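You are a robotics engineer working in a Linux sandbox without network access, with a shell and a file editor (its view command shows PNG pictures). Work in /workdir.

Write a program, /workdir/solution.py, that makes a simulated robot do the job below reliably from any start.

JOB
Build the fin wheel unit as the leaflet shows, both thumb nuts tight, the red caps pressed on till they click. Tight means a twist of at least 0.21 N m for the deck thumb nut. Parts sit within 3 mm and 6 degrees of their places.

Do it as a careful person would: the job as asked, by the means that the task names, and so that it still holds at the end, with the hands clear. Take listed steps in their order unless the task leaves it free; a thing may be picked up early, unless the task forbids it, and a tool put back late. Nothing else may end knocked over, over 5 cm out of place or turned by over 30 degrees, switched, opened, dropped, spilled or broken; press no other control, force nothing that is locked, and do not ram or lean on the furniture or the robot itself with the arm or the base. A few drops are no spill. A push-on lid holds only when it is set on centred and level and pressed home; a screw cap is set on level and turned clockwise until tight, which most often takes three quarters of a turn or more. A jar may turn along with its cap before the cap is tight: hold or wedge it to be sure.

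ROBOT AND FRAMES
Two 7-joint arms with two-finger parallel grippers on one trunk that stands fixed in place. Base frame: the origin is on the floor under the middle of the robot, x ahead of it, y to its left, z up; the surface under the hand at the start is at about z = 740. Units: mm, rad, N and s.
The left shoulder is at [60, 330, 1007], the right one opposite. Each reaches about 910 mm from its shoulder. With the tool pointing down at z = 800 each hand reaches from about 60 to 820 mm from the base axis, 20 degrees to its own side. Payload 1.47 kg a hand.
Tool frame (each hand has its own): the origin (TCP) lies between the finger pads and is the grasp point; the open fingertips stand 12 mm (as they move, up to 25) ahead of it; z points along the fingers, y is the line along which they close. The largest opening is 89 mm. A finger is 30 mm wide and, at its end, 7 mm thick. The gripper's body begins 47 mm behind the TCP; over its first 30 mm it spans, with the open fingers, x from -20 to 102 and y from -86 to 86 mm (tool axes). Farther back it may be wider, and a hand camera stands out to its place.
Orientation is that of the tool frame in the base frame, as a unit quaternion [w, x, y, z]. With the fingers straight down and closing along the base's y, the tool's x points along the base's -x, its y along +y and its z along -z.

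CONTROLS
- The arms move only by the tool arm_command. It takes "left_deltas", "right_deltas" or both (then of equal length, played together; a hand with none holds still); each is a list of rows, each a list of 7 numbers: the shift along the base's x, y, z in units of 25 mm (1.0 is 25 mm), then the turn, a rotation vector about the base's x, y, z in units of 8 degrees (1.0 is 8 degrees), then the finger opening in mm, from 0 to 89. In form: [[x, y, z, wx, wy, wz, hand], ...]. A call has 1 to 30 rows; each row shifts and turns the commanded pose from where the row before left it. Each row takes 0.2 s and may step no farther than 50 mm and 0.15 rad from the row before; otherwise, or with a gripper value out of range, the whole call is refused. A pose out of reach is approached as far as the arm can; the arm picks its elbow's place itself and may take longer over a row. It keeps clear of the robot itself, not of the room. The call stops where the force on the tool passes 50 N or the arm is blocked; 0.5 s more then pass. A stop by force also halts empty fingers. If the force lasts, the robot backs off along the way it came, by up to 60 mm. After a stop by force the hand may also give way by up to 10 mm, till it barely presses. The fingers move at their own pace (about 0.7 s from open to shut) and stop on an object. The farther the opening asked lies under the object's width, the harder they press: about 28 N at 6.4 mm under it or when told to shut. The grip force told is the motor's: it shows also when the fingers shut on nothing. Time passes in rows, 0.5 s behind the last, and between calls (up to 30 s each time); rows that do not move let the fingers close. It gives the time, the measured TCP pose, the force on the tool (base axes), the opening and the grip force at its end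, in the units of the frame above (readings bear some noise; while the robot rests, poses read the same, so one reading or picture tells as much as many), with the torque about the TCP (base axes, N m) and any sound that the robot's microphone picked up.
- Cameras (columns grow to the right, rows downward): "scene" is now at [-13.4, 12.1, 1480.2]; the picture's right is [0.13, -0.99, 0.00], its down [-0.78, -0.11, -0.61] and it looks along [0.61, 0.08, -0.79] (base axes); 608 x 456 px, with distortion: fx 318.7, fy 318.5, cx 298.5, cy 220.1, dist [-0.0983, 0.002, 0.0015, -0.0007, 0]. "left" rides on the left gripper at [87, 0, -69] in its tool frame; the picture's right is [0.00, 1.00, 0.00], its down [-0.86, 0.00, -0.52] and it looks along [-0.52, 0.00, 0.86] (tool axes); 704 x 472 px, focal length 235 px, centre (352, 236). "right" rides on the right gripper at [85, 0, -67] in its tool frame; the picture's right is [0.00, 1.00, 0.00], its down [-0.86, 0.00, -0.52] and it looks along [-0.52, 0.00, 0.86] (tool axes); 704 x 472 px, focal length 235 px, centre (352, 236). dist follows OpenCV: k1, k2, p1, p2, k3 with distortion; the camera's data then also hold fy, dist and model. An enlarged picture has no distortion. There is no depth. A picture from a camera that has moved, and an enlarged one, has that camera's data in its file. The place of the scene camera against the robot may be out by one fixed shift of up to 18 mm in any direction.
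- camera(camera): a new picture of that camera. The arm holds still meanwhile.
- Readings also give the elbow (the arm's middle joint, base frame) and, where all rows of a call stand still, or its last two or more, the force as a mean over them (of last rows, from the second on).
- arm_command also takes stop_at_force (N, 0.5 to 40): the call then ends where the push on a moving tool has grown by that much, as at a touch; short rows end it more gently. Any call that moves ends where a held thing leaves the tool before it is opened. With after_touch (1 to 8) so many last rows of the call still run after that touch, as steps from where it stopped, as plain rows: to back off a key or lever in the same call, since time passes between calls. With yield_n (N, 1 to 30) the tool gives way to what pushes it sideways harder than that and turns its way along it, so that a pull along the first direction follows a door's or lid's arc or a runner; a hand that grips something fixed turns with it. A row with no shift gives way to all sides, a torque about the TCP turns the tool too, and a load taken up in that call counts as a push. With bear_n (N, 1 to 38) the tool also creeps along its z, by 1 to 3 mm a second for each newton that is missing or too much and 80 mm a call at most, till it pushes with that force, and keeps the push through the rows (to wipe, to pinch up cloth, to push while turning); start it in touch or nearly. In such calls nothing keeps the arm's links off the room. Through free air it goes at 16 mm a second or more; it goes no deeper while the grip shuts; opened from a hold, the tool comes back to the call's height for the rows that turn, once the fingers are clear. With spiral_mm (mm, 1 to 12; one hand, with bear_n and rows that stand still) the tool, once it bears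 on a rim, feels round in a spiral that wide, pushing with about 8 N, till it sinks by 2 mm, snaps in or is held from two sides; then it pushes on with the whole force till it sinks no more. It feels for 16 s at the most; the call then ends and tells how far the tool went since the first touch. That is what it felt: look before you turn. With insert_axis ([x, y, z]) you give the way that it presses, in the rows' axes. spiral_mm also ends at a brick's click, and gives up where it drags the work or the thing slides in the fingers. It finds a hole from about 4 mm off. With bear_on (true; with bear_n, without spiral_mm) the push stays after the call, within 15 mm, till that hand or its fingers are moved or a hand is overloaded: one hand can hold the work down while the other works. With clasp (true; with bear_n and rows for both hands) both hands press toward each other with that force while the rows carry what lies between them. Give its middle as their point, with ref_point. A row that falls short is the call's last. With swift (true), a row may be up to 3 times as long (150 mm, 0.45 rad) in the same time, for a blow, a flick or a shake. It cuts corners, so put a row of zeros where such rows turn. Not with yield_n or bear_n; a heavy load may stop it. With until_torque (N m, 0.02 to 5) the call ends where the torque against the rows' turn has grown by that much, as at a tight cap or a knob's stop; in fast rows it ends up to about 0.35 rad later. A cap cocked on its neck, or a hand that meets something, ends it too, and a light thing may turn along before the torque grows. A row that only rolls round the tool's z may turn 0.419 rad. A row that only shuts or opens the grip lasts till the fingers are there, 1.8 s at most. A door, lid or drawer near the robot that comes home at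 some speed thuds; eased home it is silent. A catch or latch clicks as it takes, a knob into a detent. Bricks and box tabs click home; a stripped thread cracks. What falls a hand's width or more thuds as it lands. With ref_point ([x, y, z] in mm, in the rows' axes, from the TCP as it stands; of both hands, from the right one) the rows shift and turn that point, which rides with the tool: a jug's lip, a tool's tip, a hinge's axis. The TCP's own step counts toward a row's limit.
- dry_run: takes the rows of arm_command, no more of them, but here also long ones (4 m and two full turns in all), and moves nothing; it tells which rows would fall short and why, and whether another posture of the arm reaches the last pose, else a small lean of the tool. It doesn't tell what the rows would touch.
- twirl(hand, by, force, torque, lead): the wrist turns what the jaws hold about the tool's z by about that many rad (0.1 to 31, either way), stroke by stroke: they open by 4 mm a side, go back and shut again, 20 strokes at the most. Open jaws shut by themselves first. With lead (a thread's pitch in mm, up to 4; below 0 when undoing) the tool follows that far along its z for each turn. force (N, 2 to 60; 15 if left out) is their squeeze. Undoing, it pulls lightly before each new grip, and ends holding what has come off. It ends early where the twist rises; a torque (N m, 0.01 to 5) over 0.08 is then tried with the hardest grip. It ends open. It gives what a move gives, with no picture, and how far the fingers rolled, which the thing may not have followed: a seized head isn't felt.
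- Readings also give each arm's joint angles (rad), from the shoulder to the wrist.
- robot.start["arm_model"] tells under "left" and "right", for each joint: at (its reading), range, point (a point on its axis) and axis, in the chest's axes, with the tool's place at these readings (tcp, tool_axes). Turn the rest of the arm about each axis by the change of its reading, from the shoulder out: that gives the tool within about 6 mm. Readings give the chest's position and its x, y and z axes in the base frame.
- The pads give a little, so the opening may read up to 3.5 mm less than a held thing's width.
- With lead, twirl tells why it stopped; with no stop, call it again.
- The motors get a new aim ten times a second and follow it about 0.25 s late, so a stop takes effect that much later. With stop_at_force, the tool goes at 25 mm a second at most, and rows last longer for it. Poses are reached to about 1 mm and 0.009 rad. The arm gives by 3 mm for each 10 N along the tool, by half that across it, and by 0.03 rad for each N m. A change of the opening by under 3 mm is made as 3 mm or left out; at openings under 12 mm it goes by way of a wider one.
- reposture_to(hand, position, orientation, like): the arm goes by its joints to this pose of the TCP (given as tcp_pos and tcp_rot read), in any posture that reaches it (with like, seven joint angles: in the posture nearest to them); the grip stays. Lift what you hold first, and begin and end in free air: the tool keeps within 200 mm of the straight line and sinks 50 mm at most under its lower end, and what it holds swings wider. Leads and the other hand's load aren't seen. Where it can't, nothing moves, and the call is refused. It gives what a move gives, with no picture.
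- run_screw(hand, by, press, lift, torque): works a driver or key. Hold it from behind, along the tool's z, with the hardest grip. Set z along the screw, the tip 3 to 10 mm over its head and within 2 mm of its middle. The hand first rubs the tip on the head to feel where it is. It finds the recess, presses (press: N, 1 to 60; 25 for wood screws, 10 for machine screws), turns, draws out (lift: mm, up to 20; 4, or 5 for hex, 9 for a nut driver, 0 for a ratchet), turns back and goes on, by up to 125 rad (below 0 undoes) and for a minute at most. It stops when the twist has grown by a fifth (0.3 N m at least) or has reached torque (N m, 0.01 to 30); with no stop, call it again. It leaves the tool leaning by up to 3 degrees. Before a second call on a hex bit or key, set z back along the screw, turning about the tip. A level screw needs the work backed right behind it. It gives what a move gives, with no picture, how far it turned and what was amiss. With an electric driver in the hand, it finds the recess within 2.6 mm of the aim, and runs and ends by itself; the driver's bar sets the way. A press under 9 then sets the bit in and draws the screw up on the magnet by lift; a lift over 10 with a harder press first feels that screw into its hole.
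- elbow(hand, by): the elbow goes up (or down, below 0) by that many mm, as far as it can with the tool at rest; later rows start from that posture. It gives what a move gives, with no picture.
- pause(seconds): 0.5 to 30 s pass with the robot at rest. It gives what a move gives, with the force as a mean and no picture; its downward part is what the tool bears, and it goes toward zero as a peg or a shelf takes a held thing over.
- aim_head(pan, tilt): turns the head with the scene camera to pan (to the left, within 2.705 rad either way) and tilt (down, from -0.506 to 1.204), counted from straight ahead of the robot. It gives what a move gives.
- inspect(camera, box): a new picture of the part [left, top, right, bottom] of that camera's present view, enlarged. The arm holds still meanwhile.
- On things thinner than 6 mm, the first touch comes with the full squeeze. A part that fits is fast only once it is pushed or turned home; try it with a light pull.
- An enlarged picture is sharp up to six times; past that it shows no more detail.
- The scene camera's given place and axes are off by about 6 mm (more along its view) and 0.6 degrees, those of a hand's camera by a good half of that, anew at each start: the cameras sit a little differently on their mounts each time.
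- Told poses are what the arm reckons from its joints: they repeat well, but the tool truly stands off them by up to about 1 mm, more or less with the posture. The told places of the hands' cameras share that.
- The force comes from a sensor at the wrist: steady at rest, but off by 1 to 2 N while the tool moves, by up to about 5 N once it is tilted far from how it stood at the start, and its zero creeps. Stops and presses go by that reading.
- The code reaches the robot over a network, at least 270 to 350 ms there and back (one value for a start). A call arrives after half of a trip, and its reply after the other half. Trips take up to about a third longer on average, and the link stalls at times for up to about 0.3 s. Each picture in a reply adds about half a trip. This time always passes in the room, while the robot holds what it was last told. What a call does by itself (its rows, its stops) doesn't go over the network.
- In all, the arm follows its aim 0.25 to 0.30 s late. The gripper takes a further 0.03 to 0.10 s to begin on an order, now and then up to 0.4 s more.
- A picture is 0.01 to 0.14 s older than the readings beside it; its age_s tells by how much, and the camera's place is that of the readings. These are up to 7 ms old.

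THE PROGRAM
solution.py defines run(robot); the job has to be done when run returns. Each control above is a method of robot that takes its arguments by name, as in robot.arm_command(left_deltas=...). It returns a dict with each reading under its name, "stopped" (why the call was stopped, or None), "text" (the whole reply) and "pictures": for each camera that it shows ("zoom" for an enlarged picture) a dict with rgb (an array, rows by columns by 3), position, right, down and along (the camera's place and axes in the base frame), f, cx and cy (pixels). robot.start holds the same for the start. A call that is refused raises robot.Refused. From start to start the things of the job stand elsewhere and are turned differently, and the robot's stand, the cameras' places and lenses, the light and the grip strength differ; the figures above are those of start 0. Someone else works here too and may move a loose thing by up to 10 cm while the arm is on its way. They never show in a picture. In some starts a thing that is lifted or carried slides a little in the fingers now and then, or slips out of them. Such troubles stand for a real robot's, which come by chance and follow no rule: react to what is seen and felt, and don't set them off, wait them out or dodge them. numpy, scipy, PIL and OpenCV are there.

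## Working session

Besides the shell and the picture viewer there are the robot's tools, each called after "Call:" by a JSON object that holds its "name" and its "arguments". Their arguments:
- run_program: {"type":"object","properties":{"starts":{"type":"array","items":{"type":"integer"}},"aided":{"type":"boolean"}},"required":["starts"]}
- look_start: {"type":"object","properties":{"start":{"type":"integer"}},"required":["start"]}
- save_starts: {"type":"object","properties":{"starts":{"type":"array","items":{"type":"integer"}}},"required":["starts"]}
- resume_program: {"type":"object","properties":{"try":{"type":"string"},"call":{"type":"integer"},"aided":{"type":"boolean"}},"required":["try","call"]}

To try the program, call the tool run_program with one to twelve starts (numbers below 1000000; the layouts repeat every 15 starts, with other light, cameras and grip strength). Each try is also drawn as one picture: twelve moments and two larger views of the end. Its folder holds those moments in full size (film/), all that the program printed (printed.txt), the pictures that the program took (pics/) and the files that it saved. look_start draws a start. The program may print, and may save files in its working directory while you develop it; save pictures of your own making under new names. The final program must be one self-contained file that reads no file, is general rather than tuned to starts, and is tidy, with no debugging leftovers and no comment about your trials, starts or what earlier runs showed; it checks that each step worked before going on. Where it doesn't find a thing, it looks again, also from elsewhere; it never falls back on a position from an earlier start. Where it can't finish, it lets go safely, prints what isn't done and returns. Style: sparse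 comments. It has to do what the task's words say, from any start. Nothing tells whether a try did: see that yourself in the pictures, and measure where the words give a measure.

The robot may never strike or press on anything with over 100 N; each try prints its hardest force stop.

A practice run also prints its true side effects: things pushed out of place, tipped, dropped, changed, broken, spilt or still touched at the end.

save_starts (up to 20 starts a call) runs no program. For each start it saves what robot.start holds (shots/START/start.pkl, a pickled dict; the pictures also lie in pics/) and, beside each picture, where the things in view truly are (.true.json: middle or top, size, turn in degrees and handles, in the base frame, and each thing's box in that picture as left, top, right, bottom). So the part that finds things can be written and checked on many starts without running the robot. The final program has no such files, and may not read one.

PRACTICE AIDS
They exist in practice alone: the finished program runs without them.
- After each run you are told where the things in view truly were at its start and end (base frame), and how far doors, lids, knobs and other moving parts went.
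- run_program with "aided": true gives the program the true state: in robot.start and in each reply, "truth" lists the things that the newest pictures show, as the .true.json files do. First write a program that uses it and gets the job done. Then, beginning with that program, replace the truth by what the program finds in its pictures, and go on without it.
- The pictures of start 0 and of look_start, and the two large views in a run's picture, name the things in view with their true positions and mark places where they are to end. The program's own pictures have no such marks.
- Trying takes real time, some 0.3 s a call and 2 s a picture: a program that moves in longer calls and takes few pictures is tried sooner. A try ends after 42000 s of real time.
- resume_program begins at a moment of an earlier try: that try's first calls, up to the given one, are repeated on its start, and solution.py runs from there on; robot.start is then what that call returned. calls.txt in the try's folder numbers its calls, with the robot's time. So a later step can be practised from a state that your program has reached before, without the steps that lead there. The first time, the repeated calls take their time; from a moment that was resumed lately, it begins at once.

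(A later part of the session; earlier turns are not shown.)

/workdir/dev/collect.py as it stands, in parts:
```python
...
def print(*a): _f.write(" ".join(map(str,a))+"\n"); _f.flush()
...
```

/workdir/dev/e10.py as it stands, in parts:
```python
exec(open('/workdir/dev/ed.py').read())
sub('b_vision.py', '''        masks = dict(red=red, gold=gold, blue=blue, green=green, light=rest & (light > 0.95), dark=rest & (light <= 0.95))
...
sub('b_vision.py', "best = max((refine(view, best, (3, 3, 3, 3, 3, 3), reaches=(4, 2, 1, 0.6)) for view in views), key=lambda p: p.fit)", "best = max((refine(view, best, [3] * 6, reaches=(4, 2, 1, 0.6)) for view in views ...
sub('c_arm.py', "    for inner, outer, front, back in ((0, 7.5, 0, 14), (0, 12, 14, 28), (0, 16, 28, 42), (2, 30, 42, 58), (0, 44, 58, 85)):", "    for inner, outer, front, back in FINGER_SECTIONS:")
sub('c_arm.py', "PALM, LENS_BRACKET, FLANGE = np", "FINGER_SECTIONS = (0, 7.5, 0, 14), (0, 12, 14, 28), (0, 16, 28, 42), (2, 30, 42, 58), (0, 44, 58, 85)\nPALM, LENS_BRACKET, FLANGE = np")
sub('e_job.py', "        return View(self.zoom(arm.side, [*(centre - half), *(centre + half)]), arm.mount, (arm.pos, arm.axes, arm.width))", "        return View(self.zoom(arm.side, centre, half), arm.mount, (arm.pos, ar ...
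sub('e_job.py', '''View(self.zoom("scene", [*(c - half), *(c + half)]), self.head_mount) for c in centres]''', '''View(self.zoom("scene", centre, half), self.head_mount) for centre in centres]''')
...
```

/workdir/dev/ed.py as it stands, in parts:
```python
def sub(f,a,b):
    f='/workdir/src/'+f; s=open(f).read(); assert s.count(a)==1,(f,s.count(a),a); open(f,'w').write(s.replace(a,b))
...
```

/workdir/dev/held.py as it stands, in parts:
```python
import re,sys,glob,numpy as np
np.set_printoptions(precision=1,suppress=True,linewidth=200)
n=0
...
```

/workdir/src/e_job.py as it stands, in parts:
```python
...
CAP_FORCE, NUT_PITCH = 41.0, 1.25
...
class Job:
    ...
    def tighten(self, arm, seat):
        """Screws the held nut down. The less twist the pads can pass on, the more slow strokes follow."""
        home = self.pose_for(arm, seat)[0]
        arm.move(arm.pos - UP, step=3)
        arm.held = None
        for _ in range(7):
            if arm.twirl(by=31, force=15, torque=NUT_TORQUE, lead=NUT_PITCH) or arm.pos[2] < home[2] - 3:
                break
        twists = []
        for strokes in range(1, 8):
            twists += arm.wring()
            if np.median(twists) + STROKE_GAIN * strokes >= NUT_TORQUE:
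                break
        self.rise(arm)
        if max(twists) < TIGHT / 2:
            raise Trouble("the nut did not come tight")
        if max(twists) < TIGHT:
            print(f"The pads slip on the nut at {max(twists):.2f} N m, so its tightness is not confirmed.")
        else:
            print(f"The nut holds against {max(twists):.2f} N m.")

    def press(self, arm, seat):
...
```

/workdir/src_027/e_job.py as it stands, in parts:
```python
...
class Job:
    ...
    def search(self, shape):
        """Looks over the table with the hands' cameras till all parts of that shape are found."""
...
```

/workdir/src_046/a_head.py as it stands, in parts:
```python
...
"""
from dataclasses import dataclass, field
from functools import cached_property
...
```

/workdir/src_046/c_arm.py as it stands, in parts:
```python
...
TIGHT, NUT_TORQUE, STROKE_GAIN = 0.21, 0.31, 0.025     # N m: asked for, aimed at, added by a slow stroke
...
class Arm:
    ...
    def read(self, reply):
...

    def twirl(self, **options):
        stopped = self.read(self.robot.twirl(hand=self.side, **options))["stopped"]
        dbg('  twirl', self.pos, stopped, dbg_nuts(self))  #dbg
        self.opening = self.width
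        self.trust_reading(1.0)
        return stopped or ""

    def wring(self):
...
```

```bash
cd /workdir && python3 - <<'E'
exec(open('/workdir/dev/ed.py').read())
sub('a_head.py','from dataclasses import','import re\nfrom dataclasses import')
sub('c_arm.py','''    def twirl(self, **options):
        stopped = self.read(self.robot.twirl(hand=self.side, **options))["stopped"]
''','''    def twirl(self, torque, **options):
        """Gives the twist that ended the turning (0 if that isn't told), or None if it ran its course."""
        stopped = self.read(self.robot.twirl(hand=self.side, torque=torque, **options))["stopped"]
''')
sub('c_arm.py','''        return stopped or ""
''','''        if not stopped:
            return None
        told = re.search(r"(\\d+\\.\\d+) N m", stopped)
        return float(told[1]) if told else torque * ("torque asked for" in stopped)
''')
sub('e_job.py','''            if arm.twirl(by=31, force=15, torque=NUT_TORQUE, lead=NUT_PITCH) or arm.pos[2] < home[2] - 3:
                break
''','''            twirled = arm.twirl(NUT_TORQUE, by=31, force=15, lead=NUT_PITCH)
            if twirled is not None or arm.pos[2] < home[2] - 3:
                break
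''')
sub('e_job.py','''        if max(twists) < TIGHT:
            print(f"The pads slip on the nut at {max(twists):.2f} N m, so its tightness is not confirmed.")
        else:
            print(f"The nut holds against {max(twists):.2f} N m.")
''','''        peak = max(twirled or 0, *twists)
        if peak < TIGHT:
            print(f"The pads slip on the nut at {peak:.2f} N m, so its tightness is not confirmed.")
        else:
            print(f"The nut took a twist of {peak:.2f} N m.")
''')
E
python3 dev/build.py final && grep -c -i -E "dbg|truth" solution.py; awk 'length>120' solution.py | wc -l; python3 -m pyflakes solution.py 2>&1 | head; grep -n "open(" solution.py; diff solution.py final_047.py; cp solution.py final_050.py; cp -r src src_050
```

```text
1736 lines
0
0
python3.13: No module named pyflakes
6d5
< import re
753c752
<     """The camera's mount and the base's pose that agree best with the views, and how far off each view is then."""
---
>     """The camera's mount and the base's pose that agree with all the views, and the share of edges that fit."""
764c763
<         return mount, base, np.zeros(0)
---
>         return mount, base, 0
780c779,781
<     return mount, base, np.array([np.median(abs(misfit(view, base, m))[m[3] > 0.5]) for view, m in matched])
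---
>     good = sum(np.median(abs(misfit(view, base, m))[m[3] > 0.5]) < max(0.4, 0.6 / view.scale(base.pos))
>                for view, m in matched)
>     return mount, base, good
943,945c944,945
<     def twirl(self, torque, **options):
<         """Gives the twist that ended the turning (0 if that isn't told), or None if it ran its course."""
<         stopped = self.read(self.robot.twirl(hand=self.side, torque=torque, **options))["stopped"]
---
>     def twirl(self, **options):
>         stopped = self.read(self.robot.twirl(hand=self.side, **options))["stopped"]
948,951c948
<         if not stopped:
<             return None
<         told = re.search(r"(\d+\.\d+) N m", stopped)
<         return float(told[1]) if told else torque * ("torque asked for" in stopped)
---
>         return stopped or ""
1215,1216c1212,1213
<                     mount, base, off = calibrate(seen, self.base, arm.mount, (50, 50, 0.7, 10))
<                     if sum(off < 0.4) >= 4:
---
>                     mount, base, good = calibrate(seen, self.base, arm.mount, (50, 50, 0.7, 10))
>                     if good >= 4:
1218c1215
<             if sum(off < 1.5) < 3:
---
>             if good < 3:
1487,1488c1484
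<             twirled = arm.twirl(NUT_TORQUE, by=31, force=15, lead=NUT_PITCH)
<             if twirled is not None or arm.pos[2] < home[2] - 3:
---
>             if arm.twirl(by=31, force=15, torque=NUT_TORQUE, lead=NUT_PITCH) or arm.pos[2] < home[2] - 3:
1498,1500c1494,1495
<         peak = max(twirled or 0, *twists)
<         if peak < TIGHT:
<             print(f"The pads slip on the nut at {peak:.2f} N m, so its tightness is not confirmed.")
---
>         if max(twists) < TIGHT:
>             print(f"The pads slip on the nut at {max(twists):.2f} N m, so its tightness is not confirmed.")
1502c1497
<             print(f"The nut took a twist of {peak:.2f} N m.")
---
>             print(f"The nut holds against {max(twists):.2f} N m.")
```

Call:
{"name": "run_program", "arguments": {"starts": [1035,1036,1037,1038,1039,1040,1041,1042,1043,1044,1045,1046]}}

```text
start 1035: the program ran to its end; ended at 1631 s after 556 calls; force stops 0; side effects: none; picture: runs/050_start1035/film.png
truly, at the start (base frame, mm): drive gear middle [586.0, -97.0, 763.0], turned 96.0 degrees; pulling wheel middle [780.0, -28.0, 747.0], turned 52.0 degrees; drive gear middle [625.0, -315.0, 763.0], turned 164.0 degrees; sealing wheel middle [561.0, 224.0, 747.0], turned -47.0 degrees; drive gear middle [556.0, -197.0, 763.0], turned -78.0 degrees; pulling wheel middle [505.0, -52.0, 747.0], turned 84.0 degrees; drive gear middle [723.0, -123.0, 763.0], turned -127.0 degrees; sealing wheel middle [524.0, 395.0, 747.0], turned -43.0 degrees; idler gear middle [585.0, 69.0, 751.0], turned -159.0 degrees; deck plate middle [680.0, 441.0, 751.0], turned -75.0 degrees; wheel cap middle [494.0, 193.0, 747.0], turned -60.0 degrees; wheel cap middle [490.0, 261.0, 747.0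], turned -4.0 degrees; wheel cap middle [698.0, 255.0, 747.0], turned -116.0 degrees; wheel cap middle [774.0, 269.0, 747.0], turned -161.0 degrees; deck thumb nut middle [454.0, -245.0, 755.0], turned -140.0 degrees; deck thumb nut middle [547.0, -293.0, 755.0], turned -42.0 degrees
truly, at the end (base frame, mm): drive gear middle [700.0, 145.0, 783.0], turned 76.0 degrees; pulling wheel middle [650.0, 145.0, 799.0], turned 82.0 degrees; drive gear middle [650.0, 145.0, 783.0], turned -158.0 degrees; sealing wheel middle [700.0, 55.0, 799.0], turned -82.0 degrees; drive gear middle [700.0, 55.0, 783.0], turned -82.0 degrees; pulling wheel middle [700.0, 145.0, 799.0], turned 136.0 degrees; drive gear middle [650.0, 55.0, 783.0], turned -141.0 degrees; sealing wheel middle [650.0, 55.0, 799.0], turned -21.0 degrees; idler gear middle [700.0, 100.0, 771.0], turned 160.0 degrees; deck plate middle [676.0, 100.0, 796.0], turned -90.0 degrees; wheel cap middle [700.0, 145.0, 813.0], turned -61.0 degrees; wheel cap middle [700.0, 55.0, 813.0], turned -21.0 degrees; wheel cap middle [650.0, 55.0, 813.0], turned 132.0 degrees; wheel cap middle [650.0, 145.0, 813.0], turned -177.0 degrees; deck thumb nut middle [675.0, 210.0, 805.0], turned -103.0 degrees; deck thumb nut middle [675.0, -10.0, 805.0], turned -29.0 degrees
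The nut took a twist of 0.24 N m.
The nut took a twist of 0.28 N m.
Looking again: the sealing wheel is not where it was seen
The fin wheel unit is built.

start 1036: the program did not end by itself; ended at 1331 s after 385 calls; force stops 0; side effects: none; picture: runs/050_start1036/film.png
truly, at the start (base frame, mm): drive gear middle [608.0, -272.0, 763.0], turned 79.0 degrees; pulling wheel middle [700.0, -296.0, 747.0], turned -100.0 degrees; drive gear middle [497.0, -512.0, 763.0], turned 165.0 degrees; sealing wheel middle [502.0, 239.0, 747.0], turned 84.0 degrees; drive gear middle [767.0, -36.0, 763.0], turned 118.0 degrees; pulling wheel middle [554.0, -179.0, 747.0], turned -34.0 degrees; drive gear middle [819.0, -349.0, 763.0], turned 32.0 degrees; sealing wheel middle [481.0, 21.0, 747.0], turned 4.0 degrees; idler gear middle [472.0, -269.0, 751.0], turned 99.0 degrees; deck plate middle [665.0, 139.0, 751.0], turned -1.0 degrees; wheel cap middle [520.0, 361.0, 747.0], turned -63.0 degrees; wheel cap middle [602.0, 312.0, 747.0], turned 138.0 degrees; wheel cap middle [716.0, 373.0, 747.0], turned 81.0 degrees; wheel cap middle [835.0, 220.0, 747.0], turned -106.0 degrees; deck thumb nut middle [755.0, -167.0, 755.0], turned -24.0 degrees; deck thumb nut middle [631.0, -410.0, 755.0], turned -132.0 degrees
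truly, at the end (base frame, mm): drive gear middle [700.0, -145.0, 783.0], turned 128.0 degrees; pulling wheel middle [700.0, -296.0, 747.0], turned -100.0 degrees; drive gear middle [700.0, -56.0, 783.0], turned -120.0 degrees; sealing wheel middle [502.0, 239.0, 747.0], turned 84.0 degrees; drive gear middle [650.0, -145.0, 783.0], turned 135.0 degrees; pulling wheel middle [554.0, -179.0, 747.0], turned -34.0 degrees; drive gear middle [650.0, -55.0, 783.0], turned 55.0 degrees; sealing wheel middle [481.0, 21.0, 747.0], turned 4.0 degrees; idler gear middle [700.0, -100.0, 771.0], turned 141.0 degrees; deck plate middle [675.0, -100.0, 796.0], turned 90.0 degrees; wheel cap middle [520.0, 361.0, 747.0], turned -63.0 degrees; wheel cap middle [602.0, 312.0, 747.0], turned 138.0 degrees; wheel cap middle [716.0, 373.0, 747.0], turned 81.0 degrees; wheel cap middle [835.0, 220.0, 747.0], turned -106.0 degrees; deck thumb nut middle [675.0, -210.0, 806.0], turned 161.0 degrees; deck thumb nut middle [675.0, 10.0, 805.0], turned -104.0 degrees
Looking again: the drive gear slipped out
Looking again: the drive gear is not where it was seen
Looking again: the drive gear slipped out
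The nut took a twist of 0.30 N m.

start 1037: the program ran to its end; ended at 1727 s after 567 calls; force stops 0; side effects: none; picture: runs/050_start1037/film.png
truly, at the start (base frame, mm): drive gear middle [837.0, -271.0, 763.0], turned 50.0 degrees; pulling wheel middle [547.0, -121.0, 747.0], turned 138.0 degrees; drive gear middle [485.0, -403.0, 763.0], turned 178.0 degrees; sealing wheel middle [489.0, 102.0, 747.0], turned -139.0 degrees; drive gear middle [726.0, 163.0, 763.0], turned -88.0 degrees; pulling wheel middle [706.0, -261.0, 747.0], turned -40.0 degrees; drive gear middle [768.0, -103.0, 763.0], turned -26.0 degrees; sealing wheel middle [560.0, -10.0, 747.0], turned 128.0 degrees; idler gear middle [660.0, -173.0, 751.0], turned 90.0 degrees; deck plate middle [610.0, 271.0, 751.0], turned -4.0 degrees; wheel cap middle [576.0, 165.0, 747.0], turned -141.0 degrees; wheel cap middle [510.0, 436.0, 747.0], turned 132.0 degrees; wheel cap middle [781.0, 306.0, 747.0], turned 95.0 degrees; wheel cap middle [757.0, 450.0, 747.0], turned -104.0 degrees; deck thumb nut middle [536.0, -194.0, 755.0], turned -55.0 degrees; deck thumb nut middle [593.0, -336.0, 755.0], turned -107.0 degrees
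truly, at the end (base frame, mm): drive gear middle [700.0, -45.0, 783.0], turned 66.0 degrees; pulling wheel middle [700.0, 45.0, 799.0], turned 166.0 degrees; drive gear middle [700.0, 45.0, 783.0], turned -134.0 degrees; sealing wheel middle [700.0, -45.0, 799.0], turned -174.0 degrees; drive gear middle [650.0, 45.0, 783.0], turned -1.0 degrees; pulling wheel middle [650.0, 45.0, 799.0], turned -60.0 degrees; drive gear middle [650.0, -45.0, 783.0], turned -2.0 degrees; sealing wheel middle [650.0, -45.0, 799.0], turned 118.0 degrees; idler gear middle [700.0, 0.0, 771.0], turned 133.0 degrees; deck plate middle [675.0, -1.0, 796.0], turned -90.0 degrees; wheel cap middle [700.0, 45.0, 813.0], turned -154.0 degrees; wheel cap middle [700.0, -45.0, 813.0], turned 87.0 degrees; wheel cap middle [650.0, -45.0, 813.0], turned 32.0 degrees; wheel cap middle [650.0, 45.0, 813.0], turned -136.0 degrees; deck thumb nut middle [675.0, 110.0, 805.0], turned -35.0 degrees; deck thumb nut middle [675.0, -110.0, 805.0], turned -100.0 degrees
The nut took a twist of 0.31 N m.
The nut took a twist of 0.31 N m.
Looking again: the wheel cap is not where it was seen
The fin wheel unit is built.

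start 1038: the program ran to its end; ended at 1774 s after 560 calls; force stops 0; side effects: none; picture: runs/050_start1038/film.png
truly, at the start (base frame, mm): drive gear middle [725.0, -360.0, 763.0], turned 95.0 degrees; pulling wheel middle [528.0, 46.0, 747.0], turned -25.0 degrees; drive gear middle [619.0, -130.0, 763.0], turned 160.0 degrees; sealing wheel middle [507.0, 150.0, 747.0], turned -91.0 degrees; drive gear middle [699.0, -129.0, 763.0], turned -90.0 degrees; pulling wheel middle [535.0, -133.0, 747.0], turned -163.0 degrees; drive gear middle [724.0, -259.0, 763.0], turned -169.0 degrees; sealing wheel middle [776.0, -20.0, 747.0], turned 120.0 degrees; idler gear middle [465.0, -333.0, 751.0], turned -7.0 degrees; deck plate middle [635.0, 332.0, 751.0], turned -7.0 degrees; wheel cap middle [561.0, 541.0, 747.0], turned -117.0 degrees; wheel cap middle [877.0, 456.0, 747.0], turned 83.0 degrees; wheel cap middle [462.0, 292.0, 747.0], turned 8.0 degrees; wheel cap middle [694.0, 443.0, 747.0], turned -153.0 degrees; deck thumb nut middle [597.0, 7.0, 755.0], turned 49.0 degrees; deck thumb nut middle [493.0, -210.0, 755.0], turned -151.0 degrees
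truly, at the end (base frame, mm): drive gear middle [650.0, 145.0, 783.0], turned 136.0 degrees; pulling wheel middle [650.0, 144.0, 799.0], turned 16.0 degrees; drive gear middle [700.0, 145.0, 783.0], turned -180.0 degrees; sealing wheel middle [700.0, 55.0, 799.0], turned -102.0 degrees; drive gear middle [650.0, 55.0, 783.0], turned -98.0 degrees; pulling wheel middle [700.0, 145.0, 799.0], turned -120.0 degrees; drive gear middle [700.0, 55.0, 783.0], turned -162.0 degrees; sealing wheel middle [650.0, 55.0, 799.0], turned 142.0 degrees; idler gear middle [700.0, 100.0, 771.0], turned 55.0 degrees; deck plate middle [676.0, 100.0, 796.0], turned -90.0 degrees; wheel cap middle [700.0, 55.0, 813.0], turned -165.0 degrees; wheel cap middle [650.0, 55.0, 813.0], turned 70.0 degrees; wheel cap middle [700.0, 145.0, 813.0], turned -4.0 degrees; wheel cap middle [650.0, 145.0, 813.0], turned 179.0 degrees; deck thumb nut middle [675.0, -10.0, 805.0], turned 8.0 degrees; deck thumb nut middle [675.0, 210.0, 805.0], turned -119.0 degrees
The nut took a twist of 0.26 N m.
The nut took a twist of 0.31 N m.
The fin wheel unit is built.

start 1039: the program ran to its end; ended at 1680 s after 581 calls; force stops 0; side effects: none; picture: runs/050_start1039/film.png
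truly, at the start (base frame, mm): drive gear middle [505.0, -284.0, 763.0], turned 180.0 degrees; pulling wheel middle [813.0, 105.0, 747.0], turned -77.0 degrees; drive gear middle [570.0, -418.0, 763.0], turned -156.0 degrees; sealing wheel middle [577.0, 147.0, 747.0], turned -82.0 degrees; drive gear middle [704.0, -125.0, 763.0], turned 30.0 degrees; pulling wheel middle [559.0, -13.0, 747.0], turned 46.0 degrees; drive gear middle [687.0, -245.0, 763.0], turned 134.0 degrees; sealing wheel middle [488.0, 241.0, 747.0], turned 95.0 degrees; idler gear middle [477.0, -4.0, 751.0], turned -85.0 degrees; deck plate middle [690.0, 339.0, 751.0], turned 7.0 degrees; wheel cap middle [694.0, 210.0, 747.0], turned -108.0 degrees; wheel cap middle [569.0, 454.0, 747.0], turned -81.0 degrees; wheel cap middle [735.0, 524.0, 747.0], turned 11.0 degrees; wheel cap middle [884.0, 426.0, 747.0], turned 143.0 degrees; deck thumb nut middle [569.0, -249.0, 755.0], turned 89.0 degrees; deck thumb nut middle [585.0, -341.0, 755.0], turned -25.0 degrees
truly, at the end (base frame, mm): drive gear middle [700.0, 95.0, 783.0], turned -142.0 degrees; pulling wheel middle [650.0, 94.0, 799.0], turned -56.0 degrees; drive gear middle [650.0, 94.0, 783.0], turned -118.0 degrees; sealing wheel middle [650.0, 5.0, 799.0], turned -49.0 degrees; drive gear middle [650.0, 4.0, 783.0], turned 12.0 degrees; pulling wheel middle [700.0, 94.0, 799.0], turned 98.0 degrees; drive gear middle [700.0, 5.0, 783.0], turned 144.0 degrees; sealing wheel middle [700.0, 5.0, 799.0], turned 84.0 degrees; idler gear middle [700.0, 49.0, 771.0], turned -80.0 degrees; deck plate middle [675.0, 50.0, 796.0], turned -90.0 degrees; wheel cap middle [650.0, 95.0, 813.0], turned 147.0 degrees; wheel cap middle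 [700.0, 95.0, 813.0], turned -110.0 degrees; wheel cap middle [700.0, 5.0, 813.0], turned -33.0 degrees; wheel cap middle [650.0, 5.0, 813.0], turned 103.0 degrees; deck thumb nut middle [675.0, 160.0, 805.0], turned 132.0 degrees; deck thumb nut middle [675.0, -60.0, 805.0], turned -16.0 degrees
Looking again: the deck plate slipped out
The nut took a twist of 0.29 N m.
The nut took a twist of 0.27 N m.
Looking again: the pulling wheel is not where it was seen
The fin wheel unit is built.

start 1040: the program ran to its end; ended at 1632 s after 532 calls; force stops 0; side effects: none; picture: runs/050_start1040/film.png
truly, at the start (base frame, mm): drive gear middle [650.0, -221.0, 763.0], turned -104.0 degrees; pulling wheel middle [473.0, 6.0, 747.0], turned -68.0 degrees; drive gear middle [634.0, -347.0, 763.0], turned 94.0 degrees; sealing wheel middle [486.0, 113.0, 747.0], turned 115.0 degrees; drive gear middle [494.0, -448.0, 763.0], turned -20.0 degrees; pulling wheel middle [570.0, -233.0, 747.0], turned 167.0 degrees; drive gear middle [581.0, -131.0, 763.0], turned 50.0 degrees; sealing wheel middle [585.0, 371.0, 747.0], turned 70.0 degrees; idler gear middle [754.0, -389.0, 751.0], turned 53.0 degrees; deck plate middle [686.0, 150.0, 751.0], turned -2.0 degrees; wheel cap middle [576.0, 284.0, 747.0], turned -9.0 degrees; wheel cap middle [478.0, 226.0, 747.0], turned -152.0 degrees; wheel cap middle [544.0, -38.0, 747.0], turned 9.0 degrees; wheel cap middle [862.0, 246.0, 747.0], turned 43.0 degrees; deck thumb nut middle [467.0, -167.0, 755.0], turned -30.0 degrees; deck thumb nut middle [809.0, -164.0, 755.0], turned 174.0 degrees
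truly, at the end (base frame, mm): drive gear middle [650.0, -95.0, 783.0], turned -111.0 degrees; pulling wheel middle [700.0, -5.0, 799.0], turned -70.0 degrees; drive gear middle [700.0, -95.0, 783.0], turned 155.0 degrees; sealing wheel middle [700.0, -95.0, 799.0], turned 35.0 degrees; pulling wheel middle [650.0, -5.0, 799.0], turned 170.0 degrees; drive gear middle [650.0, -5.0, 783.0], turned 50.0 degrees; sealing wheel middle [650.0, -95.0, 799.0], turned 70.0 degrees; idler gear middle [700.0, -50.0, 771.0], turned 108.0 degrees; deck plate middle [675.0, -50.0, 796.0], turned -90.0 degrees; wheel cap middle [650.0, -5.0, 813.0], turned -33.0 degrees; wheel cap middle [700.0, -5.0, 813.0], turned -168.0 degrees; wheel cap middle [700.0, -95.0, 813.0], turned -15.0 degrees; wheel cap middle [650.0, -95.0, 813.0], turned 11.0 degrees; deck thumb nut middle [675.0, 60.0, 805.0], turned -12.0 degrees; deck thumb nut middle [675.0, -160.0, 805.0], turned 163.0 degrees
The nut took a twist of 0.29 N m.
The nut took a twist of 0.31 N m.
The fin wheel unit is built.

start 1041: the program ran to its end; ended at 1797 s after 598 calls; force stops 0; side effects: none; picture: runs/050_start1041/film.png
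truly, at the start (base frame, mm): drive gear middle [582.0, 58.0, 763.0], turned -11.0 degrees; pulling wheel middle [558.0, -296.0, 747.0], turned -155.0 degrees; drive gear middle [439.0, -255.0, 763.0], turned -92.0 degrees; sealing wheel middle [498.0, 137.0, 747.0], turned -31.0 degrees; drive gear middle [785.0, -295.0, 763.0], turned -82.0 degrees; pulling wheel middle [444.0, 41.0, 747.0], turned 150.0 degrees; drive gear middle [672.0, -238.0, 763.0], turned -100.0 degrees; sealing wheel middle [797.0, 17.0, 747.0], turned -111.0 degrees; idler gear middle [609.0, -435.0, 751.0], turned -32.0 degrees; deck plate middle [662.0, 268.0, 751.0], turned 4.0 degrees; wheel cap middle [792.0, 408.0, 747.0], turned -9.0 degrees; wheel cap middle [581.0, 145.0, 747.0], turned -4.0 degrees; wheel cap middle [675.0, 422.0, 747.0], turned 129.0 degrees; wheel cap middle [844.0, 309.0, 747.0], turned 84.0 degrees; deck thumb nut middle [594.0, -113.0, 755.0], turned -68.0 degrees; deck thumb nut middle [468.0, -338.0, 755.0], turned -26.0 degrees
truly, at the end (base frame, mm): drive gear middle [650.0, 45.0, 783.0], turned -12.0 degrees; pulling wheel middle [650.0, 45.0, 799.0], turned 168.0 degrees; drive gear middle [700.0, 45.0, 783.0], turned -52.0 degrees; sealing wheel middle [700.0, -45.0, 799.0], turned -83.0 degrees; drive gear middle [650.0, -45.0, 783.0], turned -70.0 degrees; pulling wheel middle [700.0, 45.0, 799.0], turned 128.0 degrees; drive gear middle [700.0, -45.0, 783.0], turned -84.0 degrees; sealing wheel middle [650.0, -46.0, 799.0], turned -69.0 degrees; idler gear middle [700.0, 0.0, 771.0], turned 28.0 degrees; deck plate middle [675.0, 0.0, 796.0], turned -90.0 degrees; wheel cap middle [650.0, 45.0, 813.0], turned -40.0 degrees; wheel cap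 middle [700.0, 45.0, 813.0], turned -8.0 degrees; wheel cap middle [700.0, -45.0, 813.0], turned 89.0 degrees; wheel cap middle [650.0, -45.0, 813.0], turned 52.0 degrees; deck thumb nut middle [675.0, -110.0, 805.0], turned -126.0 degrees; deck thumb nut middle [675.0, 110.0, 805.0], turned 20.0 degrees
The nut took a twist of 0.24 N m.
The nut took a twist of 0.29 N m.
The fin wheel unit is built.

start 1042: the program ran to its end; ended at 1736 s after 578 calls; force stops 0; side effects: none; picture: runs/050_start1042/film.png
truly, at the start (base frame, mm): drive gear middle [552.0, -167.0, 763.0], turned -69.0 degrees; pulling wheel middle [455.0, 114.0, 747.0], turned 139.0 degrees; drive gear middle [739.0, -292.0, 763.0], turned 12.0 degrees; sealing wheel middle [473.0, 195.0, 747.0], turned -22.0 degrees; drive gear middle [777.0, -477.0, 763.0], turned 100.0 degrees; pulling wheel middle [480.0, -422.0, 747.0], turned -151.0 degrees; drive gear middle [761.0, -377.0, 763.0], turned -170.0 degrees; sealing wheel middle [445.0, 18.0, 747.0], turned -111.0 degrees; idler gear middle [626.0, -360.0, 751.0], turned 89.0 degrees; deck plate middle [655.0, 180.0, 751.0], turned -10.0 degrees; wheel cap middle [575.0, -12.0, 747.0], turned -62.0 degrees; wheel cap middle [779.0, 38.0, 747.0], turned 98.0 degrees; wheel cap middle [573.0, 326.0, 747.0], turned -131.0 degrees; wheel cap middle [658.0, 362.0, 747.0], turned 116.0 degrees; deck thumb nut middle [758.0, -222.0, 755.0], turned -2.0 degrees; deck thumb nut middle [899.0, -382.0, 755.0], turned -134.0 degrees
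truly, at the end (base frame, mm): drive gear middle [700.0, -146.0, 783.0], turned -28.0 degrees; pulling wheel middle [700.0, -55.0, 799.0], turned 127.0 degrees; drive gear middle [650.0, -55.0, 783.0], turned 50.0 degrees; sealing wheel middle [650.0, -145.0, 799.0], turned -53.0 degrees; drive gear middle [650.0, -145.0, 783.0], turned 127.0 degrees; pulling wheel middle [650.0, -55.0, 799.0], turned -130.0 degrees; drive gear middle [700.0, -55.0, 783.0], turned -113.0 degrees; sealing wheel middle [700.0, -146.0, 799.0], turned -148.0 degrees; idler gear middle [700.0, -100.0, 771.0], turned 156.0 degrees; deck plate middle [676.0, -100.0, 796.0], turned -90.0 degrees; wheel cap middle [700.0, -55.0, 813.0], turned -37.0 degrees; wheel cap middle [650.0, -145.0, 813.0], turned 130.0 degrees; wheel cap middle [700.0, -145.0, 813.0], turned -167.0 degrees; wheel cap middle [650.0, -55.0, 813.0], turned 80.0 degrees; deck thumb nut middle [675.0, -210.0, 805.0], turned 1.0 degrees; deck thumb nut middle [675.0, 10.0, 805.0], turned -138.0 degrees
The nut took a twist of 0.27 N m.
The nut took a twist of 0.27 N m.
The fin wheel unit is built.

start 1043: the program ran to its end; ended at 2167 s after 597 calls; force stops 0; side effects: none; picture: runs/050_start1043/film.png
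truly, at the start (base frame, mm): drive gear middle [570.0, -238.0, 763.0], turned -9.0 degrees; pulling wheel middle [771.0, 129.0, 747.0], turned 125.0 degrees; drive gear middle [629.0, -90.0, 763.0], turned 114.0 degrees; sealing wheel middle [475.0, 379.0, 747.0], turned 162.0 degrees; drive gear middle [760.0, -71.0, 763.0], turned 1.0 degrees; pulling wheel middle [540.0, 72.0, 747.0], turned 10.0 degrees; drive gear middle [768.0, 21.0, 763.0], turned 37.0 degrees; sealing wheel middle [534.0, 178.0, 747.0], turned 157.0 degrees; idler gear middle [498.0, -139.0, 751.0], turned 98.0 degrees; deck plate middle [666.0, 309.0, 751.0], turned -10.0 degrees; wheel cap middle [467.0, 182.0, 747.0], turned 48.0 degrees; wheel cap middle [767.0, 424.0, 747.0], turned 41.0 degrees; wheel cap middle [557.0, 481.0, 747.0], turned 97.0 degrees; wheel cap middle [685.0, 443.0, 747.0], turned -119.0 degrees; deck thumb nut middle [493.0, -217.0, 755.0], turned -114.0 degrees; deck thumb nut middle [722.0, -180.0, 755.0], turned 176.0 degrees
truly, at the end (base frame, mm): drive gear middle [700.0, 55.0, 783.0], turned -6.0 degrees; pulling wheel middle [650.0, 145.0, 799.0], turned 139.0 degrees; drive gear middle [700.0, 145.0, 783.0], turned 133.0 degrees; sealing wheel middle [700.0, 55.0, 799.0], turned 114.0 degrees; drive gear middle [650.0, 145.0, 783.0], turned 19.0 degrees; pulling wheel middle [700.0, 145.0, 799.0], turned 74.0 degrees; drive gear middle [650.0, 55.0, 783.0], turned 67.0 degrees; sealing wheel middle [650.0, 55.0, 799.0], turned 127.0 degrees; idler gear middle [700.0, 100.0, 771.0], turned 90.0 degrees; deck plate middle [675.0, 100.0, 796.0], turned -90.0 degrees; wheel cap middle [700.0, 145.0, 813.0], turned 52.0 degrees; wheel cap middle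 [650.0, 55.0, 813.0], turned 9.0 degrees; wheel cap middle [700.0, 55.0, 813.0], turned 58.0 degrees; wheel cap middle [650.0, 145.0, 813.0], turned -149.0 degrees; deck thumb nut middle [675.0, 210.0, 805.0], turned -81.0 degrees; deck thumb nut middle [675.0, -10.0, 805.0], turned 178.0 degrees
The nut took a twist of 0.31 N m.
The nut took a twist of 0.27 N m.
Looking again: the pulling wheel is not where it was seen
The fin wheel unit is built.

start 1044: the program ran to its end; ended at 1588 s after 535 calls; force stops 0; side effects: none; picture: runs/050_start1044/film.png
truly, at the start (base frame, mm): drive gear middle [494.0, 64.0, 763.0], turned 108.0 degrees; pulling wheel middle [556.0, -178.0, 747.0], turned -87.0 degrees; drive gear middle [667.0, -348.0, 763.0], turned -91.0 degrees; sealing wheel middle [558.0, 168.0, 747.0], turned -116.0 degrees; drive gear middle [569.0, -340.0, 763.0], turned -12.0 degrees; pulling wheel middle [524.0, -63.0, 747.0], turned -134.0 degrees; drive gear middle [764.0, -276.0, 763.0], turned -170.0 degrees; sealing wheel middle [783.0, 113.0, 747.0], turned 99.0 degrees; idler gear middle [770.0, -79.0, 751.0], turned -20.0 degrees; deck plate middle [666.0, 300.0, 751.0], turned -1.0 degrees; wheel cap middle [734.0, 397.0, 747.0], turned -159.0 degrees; wheel cap middle [463.0, 155.0, 747.0], turned 61.0 degrees; wheel cap middle [495.0, 322.0, 747.0], turned 130.0 degrees; wheel cap middle [714.0, 476.0, 747.0], turned 154.0 degrees; deck thumb nut middle [667.0, -112.0, 755.0], turned -15.0 degrees; deck thumb nut middle [539.0, -254.0, 755.0], turned -88.0 degrees
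truly, at the end (base frame, mm): drive gear middle [700.0, 95.0, 783.0], turned 87.0 degrees; pulling wheel middle [650.0, 95.0, 799.0], turned -59.0 degrees; drive gear middle [650.0, 95.0, 783.0], turned -59.0 degrees; sealing wheel middle [700.0, 4.0, 799.0], turned -107.0 degrees; drive gear middle [700.0, 5.0, 783.0], turned 12.0 degrees; pulling wheel middle [700.0, 94.0, 799.0], turned -94.0 degrees; drive gear middle [650.0, 5.0, 783.0], turned -167.0 degrees; sealing wheel middle [650.0, 5.0, 799.0], turned 133.0 degrees; deck plate middle [675.0, 50.0, 796.0], turned -90.0 degrees; wheel cap middle [650.0, 95.0, 813.0], turned 180.0 degrees; wheel cap middle [700.0, 95.0, 813.0], turned 65.0 degrees; wheel cap middle [700.0, 5.0, 813.0], turned 102.0 degrees; wheel cap middle [650.0, 5.0, 813.0], turned 114.0 degrees; deck thumb nut middle [675.0, -60.0, 805.0], turned -93.0 degrees; deck thumb nut middle [675.0, 160.0, 805.0], turned -44.0 degrees
The nut took a twist of 0.31 N m.
The nut took a twist of 0.31 N m.
The fin wheel unit is built.

start 1045: the program ran to its end; ended at 3085 s after 1269 calls; force stops 0; side effects: none; picture: runs/050_start1045/film.png
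truly, at the start (base frame, mm): drive gear middle [687.0, -278.0, 763.0], turned -170.0 degrees; pulling wheel middle [549.0, -97.0, 747.0], turned -3.0 degrees; drive gear middle [632.0, -388.0, 763.0], turned 160.0 degrees; sealing wheel middle [810.0, -50.0, 747.0], turned 113.0 degrees; drive gear middle [811.0, -210.0, 763.0], turned 93.0 degrees; pulling wheel middle [521.0, -10.0, 747.0], turned 52.0 degrees; drive gear middle [725.0, -404.0, 763.0], turned 46.0 degrees; sealing wheel middle [525.0, -233.0, 747.0], turned 95.0 degrees; idler gear middle [479.0, -141.0, 751.0], turned 0.0 degrees; deck plate middle [591.0, 129.0, 751.0], turned 3.0 degrees; wheel cap middle [593.0, 281.0, 747.0], turned -160.0 degrees; wheel cap middle [488.0, 256.0, 747.0], turned -43.0 degrees; wheel cap middle [495.0, 338.0, 747.0], turned -130.0 degrees; wheel cap middle [774.0, 172.0, 747.0], turned -56.0 degrees; deck thumb nut middle [549.0, -387.0, 755.0], turned 86.0 degrees; deck thumb nut middle [577.0, -533.0, 755.0], turned -108.0 degrees
truly, at the end (base frame, mm): drive gear middle [700.0, -55.0, 783.0], turned -118.0 degrees; pulling wheel middle [549.0, -97.0, 747.0], turned -3.0 degrees; drive gear middle [700.0, -146.0, 783.0], turned -133.0 degrees; sealing wheel middle [810.0, -50.0, 747.0], turned 113.0 degrees; drive gear middle [650.0, -145.0, 783.0], turned 86.0 degrees; pulling wheel middle [521.0, -10.0, 747.0], turned 52.0 degrees; drive gear middle [650.0, -55.0, 783.0], turned 54.0 degrees; sealing wheel middle [525.0, -233.0, 747.0], turned 95.0 degrees; idler gear middle [700.0, -100.0, 771.0], turned 21.0 degrees; deck plate middle [675.0, -101.0, 796.0], turned 90.0 degrees; wheel cap middle [593.0, 281.0, 747.0], turned -160.0 degrees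; wheel cap middle [488.0, 256.0, 747.0], turned -43.0 degrees; wheel cap middle [495.0, 338.0, 747.0], turned -130.0 degrees; wheel cap middle [774.0, 172.0, 747.0], turned -56.0 degrees; deck thumb nut middle [911.0, -339.0, 755.0], turned 153.0 degrees; deck thumb nut middle [675.0, 10.0, 805.0], turned -56.0 degrees
Looking again: the deck plate slipped out
Looking again: the thumb nut is not where it was seen
The nut took a twist of 0.28 N m.
Looking again: the thumb nut slipped out
Looking again: the right arm was stopped: stopped in row 6 (right hand): the held thing left the tool; the commanded pose is now the measured one
Looking again: no hand gets at the thumb nut
Looking again: no hand gets at the thumb nut
Looking again: no hand gets at the thumb nut
Looking again: no hand gets at the thumb nut
Looking again: no hand gets at the thumb nut
Looking again: no hand gets at the thumb nut
Stopped: the thumb nut could not be fitted
Not fitted: thumb nut, pulling wheel, pulling wheel, sealing wheel, sealing wheel, wheel cap, wheel cap, wheel cap, wheel cap

start 1046: the program did not end by itself; ended at 140 s after 69 calls; force stops 0; side effects: none; picture: runs/050_start1046/film.png
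truly, at the start (base frame, mm): drive gear middle [547.0, -119.0, 763.0], turned 10.0 degrees; pulling wheel middle [542.0, -211.0, 747.0], turned 19.0 degrees; drive gear middle [429.0, -75.0, 763.0], turned 95.0 degrees; sealing wheel middle [482.0, 433.0, 747.0], turned 16.0 degrees; drive gear middle [673.0, -276.0, 763.0], turned 6.0 degrees; pulling wheel middle [774.0, -132.0, 747.0], turned 144.0 degrees; drive gear middle [631.0, -368.0, 763.0], turned -61.0 degrees; sealing wheel middle [537.0, -2.0, 747.0], turned -86.0 degrees; idler gear middle [761.0, -372.0, 751.0], turned 97.0 degrees; deck plate middle [594.0, 244.0, 751.0], turned 12.0 degrees; wheel cap middle [787.0, 132.0, 747.0], turned -157.0 degrees; wheel cap middle [550.0, 390.0, 747.0], turned 180.0 degrees; wheel cap middle [881.0, 406.0, 747.0], turned -28.0 degrees; wheel cap middle [781.0, 297.0, 747.0], turned -55.0 degrees; deck thumb nut middle [517.0, -290.0, 755.0], turned -50.0 degrees; deck thumb nut middle [454.0, -215.0, 755.0], turned -63.0 degrees
truly, at the end (base frame, mm): drive gear middle [547.0, -119.0, 763.0], turned 10.0 degrees; pulling wheel middle [542.0, -211.0, 747.0], turned 19.0 degrees; drive gear middle [429.0, -75.0, 763.0], turned 95.0 degrees; sealing wheel middle [482.0, 433.0, 747.0], turned 16.0 degrees; drive gear middle [673.0, -276.0, 763.0], turned 6.0 degrees; pulling wheel middle [774.0, -132.0, 747.0], turned 144.0 degrees; drive gear middle [581.0, -412.0, 763.0], turned -60.0 degrees; sealing wheel middle [537.0, -2.0, 747.0], turned -86.0 degrees; idler gear middle [700.0, -1.0, 771.0], turned 150.0 degrees; deck plate middle [594.0, 244.0, 751.0], turned 12.0 degrees; wheel cap middle [787.0, 132.0, 747.0], turned -157.0 degrees; wheel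 cap middle [550.0, 390.0, 747.0], turned 180.0 degrees; wheel cap middle [881.0, 406.0, 747.0], turned -28.0 degrees; wheel cap middle [781.0, 297.0, 747.0], turned -55.0 degrees; deck thumb nut middle [517.0, -290.0, 755.0], turned -50.0 degrees; deck thumb nut middle [454.0, -215.0, 755.0], turned -63.0 degrees
Looking again: the drive gear is not where it was seen
```

```bash
cd /workdir; for r in 1036 1046 1045; do echo "== $r"; ls -la --time-style=full-iso runs/050_start$r | cut -c24-; cat runs/050_start$r/printed.txt | tail -20; tail -4 runs/050_start$r/calls.txt; done; for r in 1035 1037 1038 1039 1040 1041 1042 1043 1044; do stat -c '%y %n' runs/050_start$r/printed.txt; done; free -m; cmp solution.py final_050.py && echo same
```

```text
== 1036

ent    4096 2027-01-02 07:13:06.190890327 +0000 .
ent    4096 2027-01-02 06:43:12.406804573 +0000 ..
ent    8774 1970-01-01 00:00:00.000000000 +0000 calls.txt
ent    4096 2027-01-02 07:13:06.130890324 +0000 film
ent 1608160 1970-01-01 00:00:00.000000000 +0000 film.png
ent    4096 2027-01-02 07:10:02.170881530 +0000 pics
ent     173 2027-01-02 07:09:03.922878745 +0000 printed.txt
ent   84657 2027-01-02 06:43:06.684250115 +0000 solution.py
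Looking again: the drive gear slipped out
Looking again: the drive gear is not where it was seen
Looking again: the drive gear slipped out
The nut took a twist of 0.30 N m.
382 1206.0 s arm_command
383 1207.3 s arm_command
384 1269.4 s twirl
385 1330.3 s twirl
== 1046

ent    4096 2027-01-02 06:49:17.998822051 +0000 .
ent    4096 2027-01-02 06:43:12.406804573 +0000 ..
ent    1415 1970-01-01 00:00:00.000000000 +0000 calls.txt
ent    4096 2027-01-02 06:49:17.858822044 +0000 film
ent 1721965 1970-01-01 00:00:00.000000000 +0000 film.png
ent    4096 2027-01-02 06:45:34.008107954 +0000 pics
ent      55 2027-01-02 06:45:24.814810903 +0000 printed.txt
ent   84657 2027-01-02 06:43:12.414755824 +0000 solution.py
Looking again: the drive gear is not where it was seen
66 138.1 s camera
67 138.7 s inspect
68 139.2 s inspect
69 139.7 s inspect
== 1045

ent    4096 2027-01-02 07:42:31.726974731 +0000 .
ent    4096 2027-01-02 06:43:12.406804573 +0000 ..
ent   29843 1970-01-01 00:00:00.000000000 +0000 calls.txt
ent    4096 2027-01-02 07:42:31.582974724 +0000 film
ent 1700742 1970-01-01 00:00:00.000000000 +0000 film.png
ent   36864 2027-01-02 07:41:18.042971208 +0000 pics
ent     756 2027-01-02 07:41:30.254971792 +0000 printed.txt
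ent   84657 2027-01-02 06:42:29.019297320 +0000 solution.py
Looking again: the deck plate slipped out
Looking again: the thumb nut is not where it was seen
The nut took a twist of 0.28 N m.
Looking again: the thumb nut slipped out
Looking again: the right arm was stopped: stopped in row 6 (right hand): the held thing left the tool; the commanded pose is now the measured one
Looking again: no hand gets at the thumb nut
Looking again: no hand gets at the thumb nut
Looking again: no hand gets at the thumb nut
Looking again: no hand gets at the thumb nut
Looking again: no hand gets at the thumb nut
Looking again: no hand gets at the thumb nut
Stopped: the thumb nut could not be fitted
Not fitted: thumb nut, pulling wheel, pulling wheel, sealing wheel, sealing wheel, wheel cap, wheel cap, wheel cap, wheel cap
1266 3073.0 s arm_command
1267 3075.3 s arm_command
1268 3075.8 s inspect
1269 3084.5 s arm_command
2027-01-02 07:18:38.546906216 +0000 runs/050_start1035/printed.txt
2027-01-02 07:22:08.958916275 +0000 runs/050_start1037/printed.txt
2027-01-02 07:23:28.370920071 +0000 runs/050_start1038/printed.txt
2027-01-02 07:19:42.890909292 +0000 runs/050_start1039/printed.txt
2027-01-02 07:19:42.966909296 +0000 runs/050_start1040/printed.txt
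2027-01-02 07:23:15.130919438 +0000 runs/050_start1041/printed.txt
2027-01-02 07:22:37.774917652 +0000 runs/050_start1042/printed.txt
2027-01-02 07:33:10.434947898 +0000 runs/050_start1043/printed.txt
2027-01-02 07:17:21.210902519 +0000 runs/050_start1044/printed.txt
               total        used        free      shared  buff/cache   available
Mem:            3984         287        3768          13         104        3697
Swap:              0           0           0
same
```

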